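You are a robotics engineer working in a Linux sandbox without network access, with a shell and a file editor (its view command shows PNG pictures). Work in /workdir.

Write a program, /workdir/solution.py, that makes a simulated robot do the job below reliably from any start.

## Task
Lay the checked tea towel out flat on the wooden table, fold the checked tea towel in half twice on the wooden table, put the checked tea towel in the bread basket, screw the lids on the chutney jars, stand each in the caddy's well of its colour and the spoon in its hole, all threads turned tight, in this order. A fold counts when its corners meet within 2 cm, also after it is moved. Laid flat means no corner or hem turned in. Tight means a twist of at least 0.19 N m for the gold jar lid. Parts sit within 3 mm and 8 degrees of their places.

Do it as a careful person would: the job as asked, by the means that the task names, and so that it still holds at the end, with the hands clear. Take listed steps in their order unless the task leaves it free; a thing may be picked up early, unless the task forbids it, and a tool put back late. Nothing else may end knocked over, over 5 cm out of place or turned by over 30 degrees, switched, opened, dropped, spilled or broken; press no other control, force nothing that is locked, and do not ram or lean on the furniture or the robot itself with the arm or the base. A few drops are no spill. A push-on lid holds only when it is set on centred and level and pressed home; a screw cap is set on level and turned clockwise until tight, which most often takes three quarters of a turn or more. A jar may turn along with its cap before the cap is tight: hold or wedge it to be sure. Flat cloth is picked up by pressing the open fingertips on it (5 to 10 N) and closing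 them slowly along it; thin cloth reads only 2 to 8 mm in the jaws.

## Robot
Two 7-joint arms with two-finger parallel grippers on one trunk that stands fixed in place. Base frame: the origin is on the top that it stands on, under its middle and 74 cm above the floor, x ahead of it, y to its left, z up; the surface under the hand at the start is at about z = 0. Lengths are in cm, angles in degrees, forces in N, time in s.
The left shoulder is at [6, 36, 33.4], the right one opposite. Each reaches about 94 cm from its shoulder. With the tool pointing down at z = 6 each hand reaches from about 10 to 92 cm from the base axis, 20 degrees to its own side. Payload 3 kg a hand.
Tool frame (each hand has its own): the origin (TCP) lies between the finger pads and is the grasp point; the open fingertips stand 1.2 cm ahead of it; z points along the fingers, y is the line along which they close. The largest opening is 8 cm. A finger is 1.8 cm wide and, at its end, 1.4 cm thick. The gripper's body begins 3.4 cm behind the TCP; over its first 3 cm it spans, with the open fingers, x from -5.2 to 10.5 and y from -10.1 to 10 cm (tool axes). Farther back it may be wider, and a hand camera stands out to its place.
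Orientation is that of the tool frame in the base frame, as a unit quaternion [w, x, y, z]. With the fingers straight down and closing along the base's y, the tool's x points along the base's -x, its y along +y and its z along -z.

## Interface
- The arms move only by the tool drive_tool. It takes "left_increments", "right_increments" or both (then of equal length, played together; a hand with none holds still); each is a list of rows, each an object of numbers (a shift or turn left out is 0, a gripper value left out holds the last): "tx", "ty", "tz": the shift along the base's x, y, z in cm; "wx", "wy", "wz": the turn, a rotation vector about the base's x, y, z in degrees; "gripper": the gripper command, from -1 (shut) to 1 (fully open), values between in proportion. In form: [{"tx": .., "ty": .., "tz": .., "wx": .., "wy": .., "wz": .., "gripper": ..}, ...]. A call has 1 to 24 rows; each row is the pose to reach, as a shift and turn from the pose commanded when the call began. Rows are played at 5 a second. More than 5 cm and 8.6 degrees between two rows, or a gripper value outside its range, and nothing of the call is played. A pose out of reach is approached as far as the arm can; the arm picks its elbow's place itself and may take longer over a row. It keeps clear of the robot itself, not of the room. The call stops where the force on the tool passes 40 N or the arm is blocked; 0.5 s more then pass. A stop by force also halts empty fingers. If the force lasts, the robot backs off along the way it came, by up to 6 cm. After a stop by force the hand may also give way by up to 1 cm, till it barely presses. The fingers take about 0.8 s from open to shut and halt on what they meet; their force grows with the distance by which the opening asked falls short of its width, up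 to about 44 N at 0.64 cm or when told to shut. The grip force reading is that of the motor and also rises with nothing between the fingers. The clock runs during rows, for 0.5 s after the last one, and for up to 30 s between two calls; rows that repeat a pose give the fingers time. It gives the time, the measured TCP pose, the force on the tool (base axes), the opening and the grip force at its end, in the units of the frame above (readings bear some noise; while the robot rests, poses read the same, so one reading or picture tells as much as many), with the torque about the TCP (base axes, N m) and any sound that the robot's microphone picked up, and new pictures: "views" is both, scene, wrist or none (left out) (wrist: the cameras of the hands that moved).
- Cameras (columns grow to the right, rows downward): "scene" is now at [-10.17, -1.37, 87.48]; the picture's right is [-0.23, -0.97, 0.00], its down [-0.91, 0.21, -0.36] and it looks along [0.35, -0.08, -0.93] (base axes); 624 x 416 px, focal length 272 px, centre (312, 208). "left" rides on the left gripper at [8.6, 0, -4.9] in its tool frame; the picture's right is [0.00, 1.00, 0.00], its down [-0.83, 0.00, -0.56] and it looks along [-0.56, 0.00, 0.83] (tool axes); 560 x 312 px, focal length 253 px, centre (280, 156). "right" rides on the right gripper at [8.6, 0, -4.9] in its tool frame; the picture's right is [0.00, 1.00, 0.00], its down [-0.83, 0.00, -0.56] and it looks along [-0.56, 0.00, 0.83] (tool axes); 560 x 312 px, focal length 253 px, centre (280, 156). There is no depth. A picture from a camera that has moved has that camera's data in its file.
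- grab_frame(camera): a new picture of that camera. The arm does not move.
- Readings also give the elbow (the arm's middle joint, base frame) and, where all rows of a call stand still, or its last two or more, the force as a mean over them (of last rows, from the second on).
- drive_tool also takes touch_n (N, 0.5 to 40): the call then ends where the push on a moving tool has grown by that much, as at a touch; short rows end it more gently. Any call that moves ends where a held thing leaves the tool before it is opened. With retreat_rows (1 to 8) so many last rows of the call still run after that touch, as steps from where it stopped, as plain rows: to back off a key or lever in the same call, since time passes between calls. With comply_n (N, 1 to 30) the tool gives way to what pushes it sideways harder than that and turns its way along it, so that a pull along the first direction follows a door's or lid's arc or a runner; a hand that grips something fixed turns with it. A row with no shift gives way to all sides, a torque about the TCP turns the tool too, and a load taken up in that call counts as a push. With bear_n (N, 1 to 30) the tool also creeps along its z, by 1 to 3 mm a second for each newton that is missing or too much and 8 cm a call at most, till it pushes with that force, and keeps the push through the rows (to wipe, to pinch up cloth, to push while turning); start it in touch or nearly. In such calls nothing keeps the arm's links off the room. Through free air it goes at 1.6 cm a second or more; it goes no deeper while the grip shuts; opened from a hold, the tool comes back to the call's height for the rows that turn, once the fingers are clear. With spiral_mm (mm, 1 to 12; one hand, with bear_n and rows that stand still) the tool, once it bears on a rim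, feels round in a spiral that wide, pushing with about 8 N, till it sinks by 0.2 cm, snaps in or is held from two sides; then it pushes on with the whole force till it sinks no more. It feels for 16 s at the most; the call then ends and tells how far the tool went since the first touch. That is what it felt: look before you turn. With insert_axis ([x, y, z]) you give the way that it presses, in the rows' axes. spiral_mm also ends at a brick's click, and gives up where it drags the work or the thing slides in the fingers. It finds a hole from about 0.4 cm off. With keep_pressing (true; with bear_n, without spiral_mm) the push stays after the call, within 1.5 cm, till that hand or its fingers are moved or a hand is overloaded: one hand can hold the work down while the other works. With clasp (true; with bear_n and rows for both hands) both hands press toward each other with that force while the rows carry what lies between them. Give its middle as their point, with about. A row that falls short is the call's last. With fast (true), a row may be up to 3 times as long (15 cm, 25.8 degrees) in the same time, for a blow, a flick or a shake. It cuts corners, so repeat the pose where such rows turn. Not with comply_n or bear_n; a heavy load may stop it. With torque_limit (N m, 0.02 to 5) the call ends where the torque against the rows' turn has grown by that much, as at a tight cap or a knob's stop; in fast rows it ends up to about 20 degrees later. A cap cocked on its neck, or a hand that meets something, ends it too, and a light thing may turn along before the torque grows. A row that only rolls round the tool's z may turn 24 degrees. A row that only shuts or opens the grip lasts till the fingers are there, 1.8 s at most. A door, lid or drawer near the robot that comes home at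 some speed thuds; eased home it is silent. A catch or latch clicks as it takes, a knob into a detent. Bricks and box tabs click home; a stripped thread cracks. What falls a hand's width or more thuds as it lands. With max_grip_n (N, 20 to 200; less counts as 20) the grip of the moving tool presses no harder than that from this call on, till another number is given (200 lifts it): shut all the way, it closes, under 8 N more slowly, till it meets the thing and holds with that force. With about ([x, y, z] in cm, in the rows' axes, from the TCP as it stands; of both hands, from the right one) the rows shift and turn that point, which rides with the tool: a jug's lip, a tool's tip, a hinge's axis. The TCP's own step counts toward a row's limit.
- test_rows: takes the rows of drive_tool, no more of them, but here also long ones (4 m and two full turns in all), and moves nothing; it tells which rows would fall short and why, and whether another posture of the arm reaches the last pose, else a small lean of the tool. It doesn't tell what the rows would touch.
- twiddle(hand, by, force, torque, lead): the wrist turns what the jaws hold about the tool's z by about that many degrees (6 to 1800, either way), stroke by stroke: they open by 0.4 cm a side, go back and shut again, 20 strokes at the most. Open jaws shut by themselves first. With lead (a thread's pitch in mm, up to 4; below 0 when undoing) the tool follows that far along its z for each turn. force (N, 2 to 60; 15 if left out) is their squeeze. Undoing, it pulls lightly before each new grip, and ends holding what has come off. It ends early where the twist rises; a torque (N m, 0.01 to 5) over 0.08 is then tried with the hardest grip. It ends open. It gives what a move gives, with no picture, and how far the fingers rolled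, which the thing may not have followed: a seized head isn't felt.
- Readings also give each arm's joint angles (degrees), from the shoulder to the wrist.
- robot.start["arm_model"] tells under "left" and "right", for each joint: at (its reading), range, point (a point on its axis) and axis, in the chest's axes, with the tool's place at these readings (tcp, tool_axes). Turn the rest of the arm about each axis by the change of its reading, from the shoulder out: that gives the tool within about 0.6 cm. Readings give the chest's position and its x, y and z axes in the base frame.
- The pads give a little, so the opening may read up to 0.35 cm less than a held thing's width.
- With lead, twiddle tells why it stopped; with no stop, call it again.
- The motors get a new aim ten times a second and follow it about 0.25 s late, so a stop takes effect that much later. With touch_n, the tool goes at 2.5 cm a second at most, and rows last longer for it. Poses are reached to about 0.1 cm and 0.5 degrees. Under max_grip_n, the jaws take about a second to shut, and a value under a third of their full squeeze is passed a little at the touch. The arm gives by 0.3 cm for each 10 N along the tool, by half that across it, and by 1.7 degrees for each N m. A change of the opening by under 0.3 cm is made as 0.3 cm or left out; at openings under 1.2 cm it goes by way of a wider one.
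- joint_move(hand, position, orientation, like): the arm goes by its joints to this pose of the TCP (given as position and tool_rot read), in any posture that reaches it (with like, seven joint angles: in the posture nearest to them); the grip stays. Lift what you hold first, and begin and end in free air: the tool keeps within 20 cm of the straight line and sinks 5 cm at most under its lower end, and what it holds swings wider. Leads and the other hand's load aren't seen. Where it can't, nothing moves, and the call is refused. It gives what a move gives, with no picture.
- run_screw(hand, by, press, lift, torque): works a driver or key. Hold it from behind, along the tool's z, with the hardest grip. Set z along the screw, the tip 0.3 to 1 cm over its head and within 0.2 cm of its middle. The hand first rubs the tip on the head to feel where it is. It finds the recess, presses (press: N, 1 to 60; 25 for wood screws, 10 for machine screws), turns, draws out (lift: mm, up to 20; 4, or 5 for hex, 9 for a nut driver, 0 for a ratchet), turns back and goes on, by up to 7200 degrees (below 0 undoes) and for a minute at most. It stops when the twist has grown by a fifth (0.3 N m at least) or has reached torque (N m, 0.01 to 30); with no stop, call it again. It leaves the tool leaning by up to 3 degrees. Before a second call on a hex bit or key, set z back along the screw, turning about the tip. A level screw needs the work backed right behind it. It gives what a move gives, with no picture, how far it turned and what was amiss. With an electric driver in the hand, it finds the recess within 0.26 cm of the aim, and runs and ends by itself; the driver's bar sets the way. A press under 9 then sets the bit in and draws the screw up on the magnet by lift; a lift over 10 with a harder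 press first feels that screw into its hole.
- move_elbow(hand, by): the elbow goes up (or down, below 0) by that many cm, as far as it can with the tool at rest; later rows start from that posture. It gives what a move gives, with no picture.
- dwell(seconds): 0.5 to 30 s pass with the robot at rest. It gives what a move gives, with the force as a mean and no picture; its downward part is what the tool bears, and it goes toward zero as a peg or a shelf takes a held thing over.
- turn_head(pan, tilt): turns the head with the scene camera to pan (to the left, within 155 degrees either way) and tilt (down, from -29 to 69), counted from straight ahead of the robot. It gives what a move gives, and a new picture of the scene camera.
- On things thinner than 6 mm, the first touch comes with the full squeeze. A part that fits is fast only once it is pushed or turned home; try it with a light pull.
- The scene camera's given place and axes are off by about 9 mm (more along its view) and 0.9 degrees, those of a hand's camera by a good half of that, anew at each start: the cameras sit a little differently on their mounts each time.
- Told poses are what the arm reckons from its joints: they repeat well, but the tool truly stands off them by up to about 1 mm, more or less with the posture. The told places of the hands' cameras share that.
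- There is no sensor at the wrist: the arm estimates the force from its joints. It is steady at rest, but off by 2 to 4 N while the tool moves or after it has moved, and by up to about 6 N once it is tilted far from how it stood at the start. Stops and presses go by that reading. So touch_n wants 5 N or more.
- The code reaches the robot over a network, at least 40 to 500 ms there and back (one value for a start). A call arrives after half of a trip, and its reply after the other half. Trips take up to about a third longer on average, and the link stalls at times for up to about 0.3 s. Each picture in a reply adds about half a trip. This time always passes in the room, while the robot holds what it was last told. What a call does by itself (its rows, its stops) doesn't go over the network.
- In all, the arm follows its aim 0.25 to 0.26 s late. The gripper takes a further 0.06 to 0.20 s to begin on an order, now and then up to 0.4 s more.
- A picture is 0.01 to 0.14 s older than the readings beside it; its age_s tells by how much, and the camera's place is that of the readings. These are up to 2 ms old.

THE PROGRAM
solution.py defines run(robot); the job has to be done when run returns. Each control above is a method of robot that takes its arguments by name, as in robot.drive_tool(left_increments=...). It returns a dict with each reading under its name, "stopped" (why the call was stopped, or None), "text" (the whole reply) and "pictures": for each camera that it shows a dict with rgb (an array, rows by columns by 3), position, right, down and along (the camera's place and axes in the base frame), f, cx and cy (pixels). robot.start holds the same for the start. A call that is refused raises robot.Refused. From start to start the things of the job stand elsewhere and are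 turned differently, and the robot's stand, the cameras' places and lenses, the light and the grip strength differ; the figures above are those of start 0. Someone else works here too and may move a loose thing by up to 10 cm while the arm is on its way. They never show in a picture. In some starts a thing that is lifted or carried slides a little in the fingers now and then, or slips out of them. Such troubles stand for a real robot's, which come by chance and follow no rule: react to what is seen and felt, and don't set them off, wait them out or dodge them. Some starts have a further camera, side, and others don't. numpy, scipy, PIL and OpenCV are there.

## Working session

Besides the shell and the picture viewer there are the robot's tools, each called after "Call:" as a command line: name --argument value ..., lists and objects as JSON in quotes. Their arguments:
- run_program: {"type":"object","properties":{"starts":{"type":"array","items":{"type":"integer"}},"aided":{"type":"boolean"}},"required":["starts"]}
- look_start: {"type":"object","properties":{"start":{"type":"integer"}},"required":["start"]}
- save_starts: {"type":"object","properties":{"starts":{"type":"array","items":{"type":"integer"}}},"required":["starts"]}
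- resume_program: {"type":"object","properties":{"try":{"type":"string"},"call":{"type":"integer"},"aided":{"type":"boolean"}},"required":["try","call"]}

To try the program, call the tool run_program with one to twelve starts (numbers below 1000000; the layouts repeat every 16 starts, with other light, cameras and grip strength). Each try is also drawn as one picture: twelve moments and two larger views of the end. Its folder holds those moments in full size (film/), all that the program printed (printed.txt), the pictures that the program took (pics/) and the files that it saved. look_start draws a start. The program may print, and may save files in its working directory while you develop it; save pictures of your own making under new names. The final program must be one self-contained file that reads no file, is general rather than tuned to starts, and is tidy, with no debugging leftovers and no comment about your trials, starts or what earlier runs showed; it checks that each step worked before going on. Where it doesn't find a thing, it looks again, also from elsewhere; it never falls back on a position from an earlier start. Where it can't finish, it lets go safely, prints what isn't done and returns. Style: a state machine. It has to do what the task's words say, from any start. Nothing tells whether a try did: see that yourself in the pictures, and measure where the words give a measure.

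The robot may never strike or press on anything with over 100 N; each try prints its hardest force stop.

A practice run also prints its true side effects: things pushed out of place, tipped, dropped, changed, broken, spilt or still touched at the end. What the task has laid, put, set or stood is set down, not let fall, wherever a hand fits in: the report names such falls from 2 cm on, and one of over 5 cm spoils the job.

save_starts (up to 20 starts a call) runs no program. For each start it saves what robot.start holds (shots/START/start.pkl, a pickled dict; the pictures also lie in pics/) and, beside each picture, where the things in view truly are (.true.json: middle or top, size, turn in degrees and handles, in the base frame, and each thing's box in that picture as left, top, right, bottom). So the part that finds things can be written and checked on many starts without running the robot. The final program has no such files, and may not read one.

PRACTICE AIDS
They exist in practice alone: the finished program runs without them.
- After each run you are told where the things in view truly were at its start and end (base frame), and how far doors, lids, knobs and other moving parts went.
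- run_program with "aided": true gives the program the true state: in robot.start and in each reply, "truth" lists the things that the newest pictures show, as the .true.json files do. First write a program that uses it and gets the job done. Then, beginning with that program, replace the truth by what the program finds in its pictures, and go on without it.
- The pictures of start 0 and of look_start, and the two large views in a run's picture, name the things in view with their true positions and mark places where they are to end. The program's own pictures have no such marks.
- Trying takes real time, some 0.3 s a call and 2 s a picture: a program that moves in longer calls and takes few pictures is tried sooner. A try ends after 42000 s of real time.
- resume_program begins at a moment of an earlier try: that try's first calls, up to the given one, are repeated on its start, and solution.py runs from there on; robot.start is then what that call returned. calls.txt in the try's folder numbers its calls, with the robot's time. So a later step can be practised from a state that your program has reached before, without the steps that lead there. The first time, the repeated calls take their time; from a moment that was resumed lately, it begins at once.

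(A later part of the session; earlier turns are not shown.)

Call:
run_program --starts '[89,90,91,92,93,94,95,96,97,98,99,116]'

```text
start 89: the program ran to its end; ended at 961 s after 513 calls; force stops 1, the hardest at 56 N; side effects: none; picture: runs/208_start89/film.png
truly, at the start (base frame, cm): checked tea towel middle [22.6, -24.2, 1.8], its own corners [[19.6, -16.6, 0.1], [14.1, -22.2, 2.0], [29.0, -35.4, 0.3], [36.9, -20.6, 0.1]], 31% lying open; wooden table top [36.9, -26.2, 0.0], turned -90.0 degrees; bread basket top [21.0, -57.7, 0.5], turned -86.0 degrees; wooden caddy middle [20.8, 2.0, 1.2], turned -101.0 degrees; cilantro chutney jar middle [31.1, 17.5, 3.0], turned -90.0 degrees; tomato chutney jar middle [23.3, 17.5, 3.0], turned -90.0 degrees; chutney spoon middle [19.4, 14.3, 6.3], turned -90.0 degrees; gold jar lid middle [15.5, 17.5, 1.1], turned -90.0 degrees; gold jar lid middle [7.7, 17.5, 1.1], turned -90.0 degrees; bread basket middle [21.0, -57.7, 2.0], turned -86.0 degrees; leaflet middle [63.1, -25.7, 13.3], turned -81.0 degrees
truly, at the end (base frame, cm): checked tea towel middle [22.2, -58.6, 0.9], its own corners [[30.3, -49.6, 0.7], [30.7, -50.0, 0.6], [30.0, -49.5, 1.7], [30.6, -49.7, 0.7]], 26% lying open; wooden table top [36.9, -26.2, 0.0], turned -90.0 degrees; bread basket top [21.0, -57.7, 0.5], turned -86.0 degrees; wooden caddy middle [20.8, 2.0, 1.2], turned -101.0 degrees; cilantro chutney jar middle [17.2, 2.8, 3.2], turned 48.0 degrees; tomato chutney jar middle [24.5, 1.3, 3.2], turned 48.0 degrees; chutney spoon middle [20.3, -0.8, 6.5], turned -87.0 degrees; gold jar lid middle [17.2, 2.8, 5.5], turned -2.0 degrees; gold jar lid middle [24.5, 1.3, 5.5], turned 29.0 degrees; bread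 basket middle [21.0, -57.7, 2.0], turned -86.0 degrees; leaflet middle [63.1, -25.7, 13.3], turned -81.0 degrees
The job is done.

start 90: the program ran to its end; ended at 860 s after 522 calls; force stops 0; side effects: none; picture: runs/208_start90/film.png
truly, at the start (base frame, cm): checked tea towel middle [22.6, -24.2, 1.8], its own corners [[19.6, -16.6, 0.1], [14.1, -22.2, 2.0], [29.0, -35.4, 0.3], [36.9, -20.6, 0.1]], 31% lying open; wooden table top [36.9, -26.2, 0.0], turned -90.0 degrees; bread basket top [21.6, -58.2, 0.5], turned -94.0 degrees; wooden caddy middle [24.1, 3.7, 1.2], turned -100.0 degrees; cilantro chutney jar middle [31.3, 16.7, 3.0], turned -95.0 degrees; tomato chutney jar middle [23.5, 17.3, 3.0], turned -95.0 degrees; chutney spoon middle [19.3, 14.5, 6.3], turned -95.0 degrees; gold jar lid middle [15.7, 18.0, 1.1], turned -95.0 degrees; gold jar lid middle [8.0, 18.6, 1.1], turned -95.0 degrees; leaflet middle [66.2, -22.7, 13.3], turned -88.0 degrees; bread basket middle [21.6, -58.2, 2.0], turned -94.0 degrees
truly, at the end (base frame, cm): checked tea towel middle [23.0, -59.4, 0.9], its own corners [[32.1, -51.7, 0.8], [32.5, -51.9, 0.7], [31.7, -51.1, 1.7], [32.4, -51.6, 0.9]], 27% lying open; wooden table top [36.9, -26.2, 0.0], turned -90.0 degrees; bread basket top [21.6, -58.2, 0.5], turned -94.0 degrees; wooden caddy middle [24.1, 3.8, 1.2], turned -100.0 degrees; cilantro chutney jar middle [20.6, 4.5, 3.2], turned 46.0 degrees; tomato chutney jar middle [27.8, 3.3, 3.2], turned -159.0 degrees; chutney spoon middle [23.6, 1.1, 6.5], turned -90.0 degrees; gold jar lid middle [20.6, 4.5, 5.5], turned 2.0 degrees; gold jar lid middle [27.8, 3.3, 5.5], turned -178.0 degrees; bread basket middle [21.6,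 -58.2, 2.0], turned -94.0 degrees
The job is done.

start 91: the program ran to its end; ended at 1187 s after 632 calls; force stops 0; side effects: none; picture: runs/208_start91/film.png
truly, at the start (base frame, cm): checked tea towel middle [22.6, -24.2, 1.8], its own corners [[19.6, -16.6, 0.1], [14.1, -22.2, 2.0], [29.0, -35.4, 0.3], [36.9, -20.6, 0.1]], 31% lying open; wooden table top [36.9, -26.2, 0.0], turned -90.0 degrees; bread basket top [20.9, -57.5, 0.5], turned -90.0 degrees; wooden caddy middle [23.4, 5.2, 1.2], turned -102.0 degrees; cilantro chutney jar middle [31.3, 18.0, 3.0], turned -89.0 degrees; tomato chutney jar middle [23.5, 18.0, 3.0], turned -89.0 degrees; chutney spoon middle [19.6, 14.7, 6.3], turned -89.0 degrees; gold jar lid middle [15.7, 17.9, 1.1], turned -89.0 degrees; gold jar lid middle [7.9, 17.8, 1.1], turned -89.0 degrees; leaflet middle [65.8, -23.5, 13.3], turned -91.0 degrees; bread basket middle [20.9, -57.5, 2.0], turned -90.0 degrees
truly, at the end (base frame, cm): checked tea towel middle [22.4, -58.4, 0.9], its own corners [[31.4, -50.5, 0.8], [31.8, -50.6, 0.7], [30.7, -50.1, 2.1], [31.3, -50.3, 1.0]], 26% lying open; wooden table top [36.9, -26.2, 0.0], turned -90.0 degrees; bread basket top [20.9, -57.5, 0.5], turned -90.0 degrees; wooden caddy middle [23.5, 5.2, 1.2], turned -102.0 degrees; cilantro chutney jar middle [19.9, 6.0, 3.2], turned 86.0 degrees; tomato chutney jar middle [27.2, 4.4, 3.2], turned 137.0 degrees; chutney spoon middle [23.0, 2.4, 6.5], turned -96.0 degrees; gold jar lid middle [19.9, 6.0, 5.5], turned 34.0 degrees; gold jar lid middle [27.2, 4.4, 5.5], turned 120.0 degrees; bread basket middle [20.9, -57.5, 2.0], turned -90.0 degrees; leaflet middle [65.8, -23.5, 13.3], turned -91.0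 degrees
stand_jar: the jar did not slide into its well
The job is done.

start 92: the program ran to its end; ended at 1542 s after 759 calls; force stops 0; side effects: none; picture: runs/208_start92/film.png
truly, at the start (base frame, cm): checked tea towel middle [22.6, -24.2, 1.8], its own corners [[19.6, -16.6, 0.1], [14.1, -22.2, 2.0], [29.0, -35.4, 0.3], [36.9, -20.6, 0.1]], 31% lying open; wooden table top [36.9, -26.2, 0.0], turned -90.0 degrees; bread basket top [22.8, -56.3, 0.5], turned -83.0 degrees; wooden caddy middle [22.7, 3.1, 1.2], turned -76.0 degrees; cilantro chutney jar middle [31.1, 17.5, 3.0], turned -90.0 degrees; tomato chutney jar middle [23.3, 17.5, 3.0], turned -90.0 degrees; chutney spoon middle [19.4, 14.3, 6.3], turned -90.0 degrees; gold jar lid middle [15.5, 17.5, 1.1], turned -90.0 degrees; gold jar lid middle [7.7, 17.5, 1.1], turned -90.0 degrees; leaflet middle [65.8, -21.2, 13.3], turned -92.0 degrees; bread basket middle [22.8, -56.3, 2.0], turned -83.0 degrees
truly, at the end (base frame, cm): checked tea towel middle [24.3, -56.8, 0.9], its own corners [[32.1, -48.5, 1.8], [31.0, -48.3, 3.0], [32.5, -47.5, 0.6], [32.0, -47.3, 0.6]], 26% lying open; wooden table top [36.9, -26.2, 0.0], turned -90.0 degrees; bread basket top [22.8, -56.3, 0.5], turned -83.0 degrees; wooden caddy middle [22.7, 3.1, 1.2], turned -76.0 degrees; cilantro chutney jar middle [19.1, 2.1, 3.2], turned 133.0 degrees; tomato chutney jar middle [26.4, 3.9, 3.2], turned 46.0 degrees; chutney spoon middle [23.5, 0.3, 6.5], turned -69.0 degrees; gold jar lid middle [19.1, 2.1, 5.5], turned 85.0 degrees; gold jar lid middle [26.4, 3.9, 5.5], turned 28.0 degrees; bread basket middle [22.8, -56.3, 2.0], turned -83.0 degrees
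The job is done.

start 93: the program ran to its end; ended at 1175 s after 610 calls; force stops 0; side effects: none; picture: runs/208_start93/film.png
truly, at the start (base frame, cm): checked tea towel middle [22.6, -24.2, 1.8], its own corners [[19.6, -16.6, 0.1], [14.1, -22.2, 2.0], [29.0, -35.4, 0.3], [36.9, -20.6, 0.1]], 31% lying open; wooden table top [36.9, -26.2, 0.0], turned -90.0 degrees; wooden caddy middle [21.2, 2.3, 1.2], turned -99.0 degrees; cilantro chutney jar middle [30.9, 23.8, 3.0], turned -78.0 degrees; tomato chutney jar middle [23.3, 22.2, 3.0], turned -78.0 degrees; chutney spoon middle [20.2, 18.2, 6.3], turned -78.0 degrees; gold jar lid middle [15.7, 20.6, 1.1], turned -78.0 degrees; gold jar lid middle [8.0, 18.9, 1.1], turned -78.0 degrees; leaflet middle [62.4, -24.8, 13.3], turned -96.0 degrees; bread basket middle [20.9, -58.8, 2.0], turned -92.0 degrees
truly, at the end (base frame, cm): checked tea towel middle [22.6, -59.8, 0.9], its own corners [[31.6, -51.5, 1.3], [31.6, -51.5, 1.1], [31.0, -51.9, 2.4], [31.8, -52.2, 1.1]], 26% lying open; wooden table top [36.9, -26.2, 0.0], turned -90.0 degrees; wooden caddy middle [21.4, 2.1, 1.2], turned -99.0 degrees; cilantro chutney jar middle [17.7, 2.7, 3.2], turned 60.0 degrees; tomato chutney jar middle [25.1, 1.5, 3.2], turned 66.0 degrees; chutney spoon middle [21.0, -0.8, 6.5], turned -93.0 degrees; gold jar lid middle [17.7, 2.7, 5.5], turned 1.0 degrees; gold jar lid middle [25.1, 1.5, 5.5], turned 43.0 degrees; bread basket middle [20.9, -58.8, 2.0], turned -92.0 degrees; leaflet middle [62.4, -24.8, 13.3], turned -96.0 degrees
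The job is done.

start 94: the program ran to its end; ended at 834 s after 502 calls; force stops 0; side effects: none; picture: runs/208_start94/film.png
truly, at the start (base frame, cm): checked tea towel middle [22.6, -24.2, 1.8], its own corners [[19.6, -16.6, 0.1], [14.1, -22.2, 2.0], [29.0, -35.4, 0.3], [36.9, -20.6, 0.1]], 31% lying open; wooden table top [36.9, -26.2, 0.0], turned -90.0 degrees; wooden caddy middle [21.1, 2.8, 1.2], turned -120.0 degrees; cilantro chutney jar middle [31.3, 21.0, 3.0], turned -84.0 degrees; tomato chutney jar middle [23.6, 20.3, 3.0], turned -84.0 degrees; chutney spoon middle [20.0, 16.7, 6.3], turned -84.0 degrees; gold jar lid middle [15.8, 19.5, 1.1], turned -84.0 degrees; gold jar lid middle [8.0, 18.7, 1.1], turned -84.0 degrees; bread basket middle [19.6, -56.9, 2.0], turned -84.0 degrees; leaflet middle [65.0, -21.6, 13.3], turned -87.0 degrees
truly, at the end (base frame, cm): checked tea towel middle [20.8, -57.6, 0.9], its own corners [[28.4, -48.4, 0.8], [28.5, -48.3, 0.6], [28.3, -48.5, 1.6], [28.6, -48.6, 0.8]], 26% lying open; wooden table top [36.9, -26.2, 0.0], turned -90.0 degrees; wooden caddy middle [21.3, 2.7, 1.2], turned -120.0 degrees; tomato chutney jar middle [24.6, 0.8, 3.2], turned 53.0 degrees; chutney spoon middle [19.9, 0.2, 6.5], turned -117.0 degrees; gold jar lid middle [18.1, 4.6, 5.5], turned 3.0 degrees; gold jar lid middle [24.6, 0.8, 5.5], turned 35.0 degrees; bread basket middle [19.6, -56.9, 2.0], turned -84.0 degrees
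The job is done.

start 95: the program ran to its end; ended at 898 s after 508 calls; force stops 1, the hardest at 40 N; side effects: none; picture: runs/208_start95/film.png
truly, at the start (base frame, cm): checked tea towel middle [22.6, -24.2, 1.8], its own corners [[19.6, -16.6, 0.1], [14.1, -22.2, 2.0], [29.0, -35.4, 0.3], [36.9, -20.6, 0.1]], 31% lying open; wooden table top [36.9, -26.2, 0.0], turned -90.0 degrees; bread basket top [20.7, -57.3, 0.5], turned -81.0 degrees; wooden caddy middle [20.0, 4.3, 1.2], turned -101.0 degrees; cilantro chutney jar middle [31.1, 17.5, 3.0], turned -90.0 degrees; tomato chutney jar middle [23.3, 17.5, 3.0], turned -90.0 degrees; chutney spoon middle [19.4, 14.3, 6.3], turned -90.0 degrees; gold jar lid middle [15.5, 17.5, 1.1], turned -90.0 degrees; gold jar lid middle [7.7, 17.5, 1.1], turned -90.0 degrees; leaflet middle [63.1, -20.4, 13.3], turned -88.0 degrees; bread basket middle [20.7, -57.3, 2.0], turned -81.0 degrees
truly, at the end (base frame, cm): checked tea towel middle [22.0, -57.9, 0.9], its own corners [[29.3, -48.6, 0.8], [29.7, -48.5, 0.6], [29.1, -48.1, 1.6], [29.3, -48.4, 0.9]], 26% lying open; wooden table top [36.9, -26.2, 0.0], turned -90.0 degrees; bread basket top [20.7, -57.3, 0.5], turned -81.0 degrees; wooden caddy middle [20.0, 4.3, 1.2], turned -101.0 degrees; cilantro chutney jar middle [16.4, 5.0, 3.2], turned 105.0 degrees; tomato chutney jar middle [23.7, 3.5, 3.2], turned 49.0 degrees; chutney spoon middle [19.4, 1.4, 6.5], turned -93.0 degrees; gold jar lid middle [16.4, 5.0, 5.5], turned 51.0 degrees; gold jar lid middle [23.7, 3.5, 5.5], turned 29.0 degrees; bread basket middle [20.7, -57.3, 2.0], turned -81.0 degrees
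The job is done.

start 96: the program ran to its end; ended at 1209 s after 614 calls; force stops 0; side effects: none; picture: runs/208_start96/film.png
truly, at the start (base frame, cm): checked tea towel middle [22.6, -24.2, 1.8], its own corners [[19.6, -16.6, 0.1], [14.1, -22.2, 2.0], [29.0, -35.4, 0.3], [36.9, -20.6, 0.1]], 31% lying open; bread basket top [20.7, -56.4, 0.5], turned -77.0 degrees; cilantro chutney jar middle [30.8, 18.6, 3.0], turned -85.0 degrees; tomato chutney jar middle [23.0, 18.0, 3.0], turned -85.0 degrees; leaflet middle [64.6, -24.0, 13.3], turned -90.0 degrees; bread basket middle [20.7, -56.4, 2.0], turned -77.0 degrees
truly, at the end (base frame, cm): checked tea towel middle [22.4, -56.5, 0.9], its own corners [[28.6, -46.3, 0.8], [29.0, -46.2, 0.7], [28.6, -46.5, 1.7], [29.1, -47.0, 0.9]], 26% lying open; wooden table top [36.9, -26.2, 0.0], turned -90.0 degrees; bread basket top [20.7, -56.4, 0.5], turned -77.0 degrees; wooden caddy middle [22.1, 2.1, 1.2], turned -100.0 degrees; tomato chutney jar middle [25.8, 1.5, 3.2], turned 70.0 degrees; chutney spoon middle [21.7, -0.8, 6.5], turned -94.0 degrees; gold jar lid middle [18.5, 2.7, 5.5], turned 1.0 degrees; gold jar lid middle [25.8, 1.5, 5.5], turned 53.0 degrees; bread basket middle [20.7, -56.4, 2.0], turned -77.0 degrees; leaflet middle [64.6, -24.0, 13.3], turned -90.0 degrees
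stand_jar: stopped in row 6 (right hand): the held thing left the tool
The job is done.

start 97: the program ran to its end; ended at 1078 s after 512 calls; force stops 0; side effects: none; picture: runs/208_start97/film.png
truly, at the start (base frame, cm): checked tea towel middle [22.6, -24.2, 1.8], its own corners [[19.6, -16.6, 0.1], [14.1, -22.2, 2.0], [29.0, -35.4, 0.3], [36.9, -20.6, 0.1]], 31% lying open; wooden table top [36.9, -26.2, 0.0], turned -90.0 degrees; wooden caddy middle [23.9, 1.7, 1.2], turned -74.0 degrees; cilantro chutney jar middle [30.9, 18.0, 3.0], turned -93.0 degrees; tomato chutney jar middle [23.2, 18.5, 3.0], turned -93.0 degrees; chutney spoon middle [19.1, 15.5, 6.3], turned -93.0 degrees; gold jar lid middle [15.4, 18.9, 1.1], turned -93.0 degrees; gold jar lid middle [7.6, 19.4, 1.1], turned -93.0 degrees; leaflet middle [63.5, -19.4, 13.3], turned -84.0 degrees; bread basket middle [16.4, -58.5, 2.0], turned -92.0 degrees
truly, at the end (base frame, cm): checked tea towel middle [17.8, -59.5, 0.9], its own corners [[26.8, -51.1, 0.8], [27.2, -51.5, 0.7], [26.1, -51.1, 1.8], [26.7, -51.6, 1.1]], 26% lying open; wooden table top [36.9, -26.2, 0.0], turned -90.0 degrees; wooden caddy middle [23.9, 1.7, 1.2], turned -74.0 degrees; cilantro chutney jar middle [20.3, 0.7, 3.2], turned 43.0 degrees; tomato chutney jar middle [27.6, 2.8, 3.2], turned 43.0 degrees; chutney spoon middle [24.6, -1.0, 6.5], turned -69.0 degrees; gold jar lid middle [20.3, 0.7, 5.5], turned -7.0 degrees; gold jar lid middle [27.6, 2.8, 5.5], turned 25.0 degrees; bread basket middle [16.4, -58.5, 2.0], turned -92.0 degrees
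The job is done.

start 98: the program ran to its end; ended at 1049 s after 657 calls; force stops 0; side effects: none; picture: runs/208_start98/film.png
truly, at the start (base frame, cm): checked tea towel middle [22.6, -24.2, 1.8], its own corners [[19.6, -16.6, 0.1], [14.1, -22.2, 2.0], [29.0, -35.4, 0.3], [36.9, -20.6, 0.1]], 31% lying open; wooden table top [36.9, -26.2, 0.0], turned -90.0 degrees; bread basket top [21.6, -57.0, 0.5], turned -86.0 degrees; wooden caddy middle [20.5, 4.9, 1.2], turned -80.0 degrees; cilantro chutney jar middle [31.1, 20.7, 3.0], turned -82.0 degrees; tomato chutney jar middle [23.4, 19.6, 3.0], turned -82.0 degrees; chutney spoon middle [19.9, 15.9, 6.3], turned -82.0 degrees; gold jar lid middle [15.6, 18.5, 1.1], turned -82.0 degrees; gold jar lid middle [7.9, 17.4, 1.1], turned -82.0 degrees; leaflet middle [62.4, -21.5, 13.3], turned -91.0 degrees; bread basket middle [21.6, -57.0, 2.0], turned -86.0 degrees
truly, at the end (base frame, cm): checked tea towel middle [23.6, -57.5, 0.9], its own corners [[31.4, -48.3, 0.9], [31.7, -48.2, 0.8], [31.1, -48.5, 1.7], [31.7, -48.9, 0.9]], 26% lying open; wooden table top [36.9, -26.2, 0.0], turned -90.0 degrees; bread basket top [21.6, -57.0, 0.5], turned -86.0 degrees; wooden caddy middle [20.6, 4.8, 1.2], turned -80.0 degrees; cilantro chutney jar middle [16.9, 4.1, 3.2], turned 139.0 degrees; tomato chutney jar middle [24.3, 5.4, 3.2], turned 61.0 degrees; chutney spoon middle [21.1, 1.9, 6.5], turned -76.0 degrees; gold jar lid middle [16.9, 4.1, 5.5], turned 79.0 degrees; gold jar lid middle [24.3, 5.4, 5.5], turned -118.0 degrees; bread basket middle [21.6, -57.0, 2.0], turned -86.0 degrees; leaflet middle [62.4, -21.5, 13.3], turned -91.0 degrees
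cap_jar: the fingers did not get down beside the lid
The job is done.

start 99: the program ran to its end; ended at 2355 s after 7674 calls; force stops 0; side effects: chutney spoon is still touched; picture: runs/208_start99/film.png
truly, at the start (base frame, cm): checked tea towel middle [22.6, -24.2, 1.8], its own corners [[19.6, -16.6, 0.1], [14.1, -22.2, 2.0], [29.0, -35.4, 0.3], [36.9, -20.6, 0.1]], 31% lying open; wooden table top [36.9, -26.2, 0.0], turned -90.0 degrees; bread basket top [21.6, -57.3, 0.5], turned -91.0 degrees; wooden caddy middle [20.5, 2.7, 1.2], turned -87.0 degrees; cilantro chutney jar middle [31.0, 18.0, 3.0], turned -86.0 degrees; tomato chutney jar middle [23.2, 17.5, 3.0], turned -86.0 degrees; chutney spoon middle [19.5, 14.1, 6.3], turned -86.0 degrees; gold jar lid middle [15.4, 17.0, 1.1], turned -86.0 degrees; gold jar lid middle [7.7, 16.5, 1.1], turned -86.0 degrees; leaflet middle [65.6, -25.3, 13.3], turned -88.0 degrees; bread basket middle [21.6, -57.3, 2.0], turned -91.0 degrees
truly, at the end (base frame, cm): checked tea towel middle [23.2, -58.1, 1.0], its own corners [[32.5, -51.5, 1.5], [31.7, -50.5, 2.0], [32.6, -50.0, 0.6], [32.2, -49.8, 0.6]], 26% lying open; wooden table top [36.9, -26.2, 0.0], turned -90.0 degrees; bread basket top [21.6, -57.3, 0.5], turned -91.0 degrees; wooden caddy middle [20.5, 2.7, 1.2], turned -87.0 degrees; cilantro chutney jar middle [30.9, 17.9, 3.0], turned 50.0 degrees; tomato chutney jar middle [23.2, 17.6, 3.0], turned -86.0 degrees; chutney spoon middle [49.2, 39.6, 28.4], turned -1.0 degrees; gold jar lid middle [30.9, 17.9, 5.3], turned 132.0 degrees; gold jar lid middle [7.8, 16.5, 1.1], turned -86.0 degrees; bread basket middle [21.6, -57.3, 2.0], turned -91.0 degrees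; leaflet middle [65.6, -25.3, 13.3], turned -88.0 degrees
smooth_in_basket: the right hand fell short of [31.0, -63.6, 4.3, -37.3, 0.0, 0.0]
fetch: the right hand fell short of [40.0, -24.9, 15.1, 16.2, 0.0, -0.0]
survey: the towel is not to be seen
cap_jar: the right hand cannot reach [27.7, 22.0, 13.2, 45.0, -22.0, 0.0]
set_upright: a lid is not to be seen
set_upright: a lid is not to be seen
set_upright: a lid is not to be seen
set_upright: a lid is not to be seen
set_upright: a lid is not to be seen
set_upright: a lid is not to be seen
set_upright: a lid is not to be seen
set_upright: a lid is not to be seen
set_upright: a lid is not to be seen
set_upright: a lid is not to be seen
set_upright: a lid is not to be seen
set_upright: a lid is not to be seen
set_upright: a lid is not to be seen
set_upright: a lid is not to be seen
set_upright: a lid is not to be seen
set_upright: a lid is not to be seen
Not done: screwing the lid on the red jar; standing the green jar in its well; standing the red jar in its well; standing the spoon upright in its hole.

start 116: the program ran to its end; ended at 946 s after 506 calls; force stops 0; side effects: none; picture: runs/208_start116/film.png
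truly, at the start (base frame, cm): checked tea towel middle [22.6, -24.2, 1.8], its own corners [[19.6, -16.6, 0.1], [14.1, -22.2, 2.0], [29.0, -35.4, 0.3], [36.9, -20.6, 0.1]], 31% lying open; wooden table top [36.9, -26.2, 0.0], turned -90.0 degrees; wooden caddy middle [23.6, 2.9, 1.2], turned -89.0 degrees; cilantro chutney jar middle [30.8, 17.1, 3.0], turned -97.0 degrees; tomato chutney jar middle [23.0, 18.1, 3.0], turned -97.0 degrees; chutney spoon middle [18.8, 15.4, 6.3], turned -97.0 degrees; gold jar lid middle [15.3, 19.1, 1.1], turned -97.0 degrees; gold jar lid middle [7.6, 20.1, 1.1], turned -97.0 degrees; leaflet middle [64.7, -18.5, 13.3], turned -90.0 degrees; bread basket middle [20.5, -56.4, 2.0], turned -84.0 degrees
truly, at the end (base frame, cm): checked tea towel middle [21.4, -57.3, 0.9], its own corners [[28.6, -48.1, 0.8], [28.9, -48.1, 0.6], [29.0, -48.1, 1.8], [29.0, -47.9, 0.8]], 26% lying open; wooden table top [36.9, -26.2, 0.0], turned -90.0 degrees; wooden caddy middle [23.7, 2.7, 1.2], turned -89.0 degrees; cilantro chutney jar middle [20.0, 2.6, 3.2], turned 38.0 degrees; tomato chutney jar middle [27.4, 2.7, 3.2], turned 41.0 degrees; chutney spoon middle [23.8, -0.2, 6.5], turned -84.0 degrees; gold jar lid middle [20.0, 2.6, 5.5], turned -2.0 degrees; gold jar lid middle [27.4, 2.7, 5.5], turned 24.0 degrees; bread basket middle [20.5, -56.4, 2.0], turned -84.0 degrees
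The job is done.
```

```bash
cd /workdir; ls; wc -l src/*; md5sum solution.py
```

```text
__pycache__
dev
log.txt
old
pics
runs
shots
solution.py
src
start0
summ.py
   192 src/a_base.py
    97 src/b_view.py
   307 src/c_parts.py
   214 src/d_towel.py
    42 src/e_basket.py
   207 src/f_robot.py
   666 src/g_towel.py
   605 src/h_jars.py
    33 src/z_main.py
  2363 total
4b28529de764b8b3af28c1b7eb723382  solution.py
```

```bash
cd /workdir; cat src/z_main.py src/f_robot.py
```

```text
# ---------------------------------------------------------------- the state machine

def work_through(work, state, restart, patience):
    """Runs states till one returns None. After a setback it recovers and goes on from `restart`."""
    for _ in range(patience):
        try:
            state = state()
        except (Setback, ValueError) as setback:  # a fit to an odd picture may have no solution
            print(f"{state.__name__}: {setback}")
            with contextlib.suppress(Setback):
                work.recover()
            state = restart
        if state is None:
            return True
    return False


def run(robot):
    worker = Worker(robot)
    towel, jars = TowelWork(worker), JarWork(worker)
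    for work, state, patience in ((jars, jars.get_ready, 4), (towel, towel.survey, 150), (jars, jars.choose_step, 40)):
        if not work_through(work, state, state, patience):
            for let_go in (work.recover, jars.put_spoon_back):
                with contextlib.suppress(Setback):
                    let_go()
            break
    for hand in HANDS:
        with contextlib.suppress(Setback):
            worker.park(hand)
    undone = towel.undone() + jars.undone()
    print("Not done: " + "; ".join(undone) + "." if undone else "The job is done.")


# ---------------------------------------------------------------- planning moves

FINGERTIP = 1.24  # how far the TCP stands over what the fingertips touch
PLY = 0.1  # how thick one layer of cloth is
PRESS_DEPTH = 0.27  # sent this far past a touch, the fingertips bear with about 7 N
PARKED = {"left": pose((48, 40), 30, -20), "right": pose((38, -52), 30, 30)}
PLAIN_POSTURE = {"left": [5, -20, 0, 145, 0, 55, -25], "right": [-27, -30, 0, 155, 0, 55, -57]}  # joint angles when parked
HUB = {"left": pose((32, 10), 22, -60), "right": pose((25, 6), 18, 80)}
ROBOT_POSTS = [(6, 36, 9.5, 60), (6, -36, 9.5, 60), (0, 0, 7.5, 90)]  # x, y, radius and height
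WRIST_POINTS = [(*(radius * toward(angle)), z) for angle in range(0, 360, 30)
                for radius, z in ((4.5, -11), (5, -16), (6, -21), (6, -27))]
WALL = 78.3


def hand_points(opening):
    """Points on the outside of the fingers, the gripper's body and its camera, in tool axes."""
    fingers = [(x, side * (opening / 2 + y), z) for side in (-1, 1) for x in (-0.9, 0.9)
               for z, thickness in ((1.2, 1.4), (-1.0, 2.0), (-3.4, 2.8)) for y in (0, thickness)]
    body = [(x, y, z) for x in (-3.2, 0, 3.2) for y in np.linspace(-10.2, 10.2, 11) for z in (-3.4, -10)]
    camera = [(x, y, -4.7) for x in (-5.4, 5.5, 8, 10.9) for y in (-2, 0, 2)]
    return np.array(fingers + body + camera)


def clearance(p, opening, posts):
    """The least gap between the hand at this pose and a number of upright posts."""
    points, posts = rotation(p).apply(hand_points(opening)) + p[:3], np.array(posts + ROBOT_POSTS)
    beside = np.linalg.norm(points[:, None, :2] - posts[:, :2], axis=2) - posts[:, 2]
    return float(np.maximum(beside, points[:, None, 2] - posts[:, 3]).min())


def room_below(p):
    """How high the gripper's body and camera stay over the table at this pose."""
    points = hand_points(0.0)
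    return float(rotation(p).apply(points[points[:, 2] < -3])[:, 2].min() + p[2])


def room_at_back(p):
    """The least gap between the hand and wrist at this pose and the wall or the leaflet before it."""
    x, y, z = (rotation(p).apply(np.r_[hand_points(5.0), WRIST_POINTS]) + p[:3]).T
    before = (z - STAND_SLOPE * (x - STAND_FRONT)) / math.hypot(1, STAND_SLOPE)
    return float(min(np.max([y - STAND_END, z - STAND_TOP, before], axis=0).min(), WALL - x.max()))


def contact_height(p, layers):
    """How high the TCP stands when the fingertips meet so many layers of cloth."""
    lean = math.radians(abs(p[4]))
    return FINGERTIP * math.cos(lean) + 0.9 * math.sin(lean) + 0.04 + PLY * layers


def tipped(p, direction, angle):
    """The pose rolled so that the fingers tip toward this direction, which lowers the finger on the other side."""
    return pose(p, p[2], p[3], p[4], math.copysign(angle, direction @ toward(p[3] + 90)))


class Worker(Arms):
    """The arms together with their cameras."""

    def __init__(self, robot):
        super().__init__(robot)
        self.lenses = {hand: Lens() for hand in HANDS}
        self.posts = {}  # the things that the hands keep clear of, each as a list of upright posts

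    def view(self, hand):
        return View(self.call("grab_frame", camera=hand)["pictures"][hand], self.lenses[hand])

    def is_free(self, p, opening=5.5):
        return min(room_at_back(p), clearance(p, opening, sum(self.posts.values(), []))) > 0.3

    def route(self, hand, goal, over):
        """A clear way to the goal that stays at the height `over` or above and is in reach, or None."""
        now = self.pose(hand)
        rise, arrive = (at_height(p, max(p[2], over)) for p in (now, goal))
        hub = at_height(HUB[hand], max(HUB[hand][2], over))
        margin = min(3.0, room_at_back(now), max(0.5, room_at_back(goal))) - 0.3
        retreats = [shifted(now, shift, 4) for shift in (16 * unit(SHOULDER[hand] + (25, 0) - now[:2]), (-18, 0))]
        before = pose((min(goal[0], STAND_FRONT - 8), goal[1]), *arrive[2:])
        for path in ([rise, arrive, goal], [rise, pose(hub, hub[2], *now[3:]), hub, before, arrive, goal],
                     *([shifted(now, z=2), p, at_height(p, max(p[2], over)), arrive, goal] for p in retreats)):
            passed = np.concatenate([np.linspace(a, b, 15) for a, b in zip(path, path[1:])])
            if min(map(room_at_back, passed)) > margin and self.reaches(hand, path):
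                return path
        return None

    def travel(self, hand, goals, over=16.0, **options):
        """Goes to the first of these poses that can be reached, and returns it."""
        for _ in range(2):
            for goal in np.atleast_2d(goals):
                path = self.route(hand, goal, over)
                if path is not None:
                    with contextlib.suppress(OutOfReach):
                        self.move(**{hand: path}, **options)
                        return goal
            self.raise_elbows(*HANDS)
            self.unwind(hand)
        raise OutOfReach(f"the {hand} hand cannot reach {np.round(np.atleast_2d(goals)[0], 1).tolist()}")

    def raise_elbows(self, *hands):
        """Brings back elbows that have swung sideways, where they hinder both arms."""
        for hand in hands:
            with contextlib.suppress(Setback):
                self.call("move_elbow", hand=hand, by=20.0)

    def unwind(self, hand):
        """Parks an empty hand by its joints if the arm has wound itself up toward their ends."""
        if np.abs(self.reading[hand + "_joint angles"][:3]).max() > 110 and not self.holds(hand, 0.1, 6.0):
            x, y, z, w = map(float, rotation(PARKED[hand]).as_quat())
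            with contextlib.suppress(Setback):
                self.call("joint_move", hand=hand, position=PARKED[hand][:3].tolist(), orientation=[w, x, y, z],
                          like=PLAIN_POSTURE[hand])

    def look_down(self, hand, xy, height, lean=-22.0, over=16.0, yaws=(45, 10, 80, -25, 120)):
        """A picture from straight above a place."""
        side = 1 if hand == "right" else -1
        self.travel(hand, [view_pose(xy, height, side * yaw, lean) for yaw in yaws], over)
        return self.view(hand)

    def feel_down(self, hand, z, step=0.5, force=6):
        """Lowers the hand toward this height till it touches something; returns the height where it stands."""
        self.move(**{hand: at_height(self.pose(hand), z)}, step=step, touch_n=force)
        return self.pose(hand)[2]

    def holds(self, hand, least, most):
        return least < self.width(hand) < most and self.reading[hand + "_gripper_force"] > 2

    def park(self, hand):
        if norm(self.pose(hand)[:3] - PARKED[hand][:3]) > 1:
            self.travel(hand, PARKED[hand], over=22.0)
            self.unwind(hand)
            self.raise_elbows(hand)

    def pinch(self, grasps, opening, layers=1):
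        """Presses the open fingertips on flat cloth and closes them slowly along it; tells whether they hold it."""
        touch = {hand: contact_height(p, layers) for hand, p in grasps.items()}
        self.press_down({hand: at_height(p, touch[hand]) for hand, p in grasps.items()}, opening)
        rise = {hand: float(np.clip(self.pose(hand)[2] - touch[hand], -0.15, 0.6)) for hand in grasps}
        for _ in range(3):
            widths = np.r_[np.linspace(opening, 0, math.ceil(opening / 0.72) + 1)[1:], 0, 0]
            if self.play({hand: [{"gripper": gripper_value(width), "tx": 0.001 * i, "tz": rise[hand]}
                                 for i, width in enumerate(widths)] for hand in grasps}):
                break
            opening, rise = max(0.1, *(self.width(hand) for hand in grasps)), dict.fromkeys(grasps, -0.1)
        self.move(**{hand: at_height(self.pose(hand), touch[hand] + 2.0) for hand in grasps}, opening=0, step=1.5)
        return all(self.has_cloth(hand) for hand in grasps)

    def press_down(self, touching, opening):
        """Eases the open fingertips down to these poses, where they touch, and on till they press."""
        if not self.move(**{hand: shifted(p, z=2.5) for hand, p in touching.items()}, opening=opening, touch_n=15):
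            raise Setback("something stands in the hand's way")
        descent = [{"tz": z - 2.5} for z in (1.5, 0.8, 0.45, 0.3, 0.2, 0.1, 0.0, -0.1, -0.2, -PRESS_DEPTH, -PRESS_DEPTH)]
        self.play(dict.fromkeys(touching, descent))

    def scoop(self, pins, outward, opening):
        """Takes up an edge of the towel.

        One finger pins it at the place given for the hand, while the other one, on the `outward`
        side, scrapes along the table toward it.
        """
        step, press = 0.13, 0.2  # how much higher the pinning finger stands, and the extra press while closing

        def at(pin, width):
            roll = math.atan2(step, max(width, 1.5) + 1.4)
            z = contact_height(pin, 0) - 0.04 + step - width / 2 * math.sin(roll)
            return tipped(pose(pin[:2] + max(width, 0.8) / 2 * outward, z, *pin[3:]), -outward, math.degrees(roll))

        starts = {hand: at(pin, opening) for hand, pin in pins.items()}
        self.press_down(starts, opening)
        for share in (1.0, 0.5, 0.0):
            widths = np.r_[opening, np.linspace(opening, 0, math.ceil(opening / 0.37) + 1), 0, 0]
            if self.play_grips({hand: [starts[hand]] + [shifted(at(pin, width), z=-share * press) for width in widths]
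                                for hand, pin in pins.items()}, widths):
                break
            opening = max(0.1, *(self.width(hand) for hand in pins))
            starts = {hand: shifted(self.pose(hand), z=PRESS_DEPTH) for hand in pins}
        self.move(**{hand: pose(self.pose(hand), 3.5, *pin[3:]) for hand, pin in pins.items()}, opening=0, step=1.5)

    def play_grips(self, paths, widths):
        """Goes from the first pose of each path through the others, a row each, with these openings of the jaws."""
        return self.play({hand: [dict(row, gripper=gripper_value(width), tx=row["tx"] + 0.001 * i)
                                 for i, (row, width) in enumerate(zip(rows_along(path), widths))]
                          for hand, path in paths.items()})

    def shut_gently(self, hand, shift=vec(0, 0, 0)):
        """Closes the jaws slowly on the cloth between them, while the hand moves by so much."""
        shares = vec(1, 0.84, 0.68, 0.53, 0.39, 0.27, 0.16, 0.06, 0, 0)
        self.play_grips({hand: [self.pose(hand) + (1 - share) * np.r_[shift, 0, 0, 0] for share in shares]},
                        self.width(hand) * shares[1:])
        self.grip(hand, 0)
        self.check_cloth(hand)

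    def has_cloth(self, hand):
        return self.holds(hand, 0.1, 2.5)

    def check_cloth(self, *hands):
        for hand in hands:
            if not self.has_cloth(hand):
                raise Setback(f"the {hand} hand has no hold on the towel")

    def carry(self, step=3.0, **paths):
        self.move(step=step, opening=0, **paths)
        self.check_cloth(*paths)

    def release(self, hands, opening=3.5, z=12.0):
        """Opens the fingers and raises the hands straight up."""
        self.play({hand: [{"gripper": gripper_value(max(opening, self.width(hand)))}] for hand in hands})
        self.move(**{hand: at_height(self.pose(hand), max(z, self.pose(hand)[2])) for hand in hands})
```

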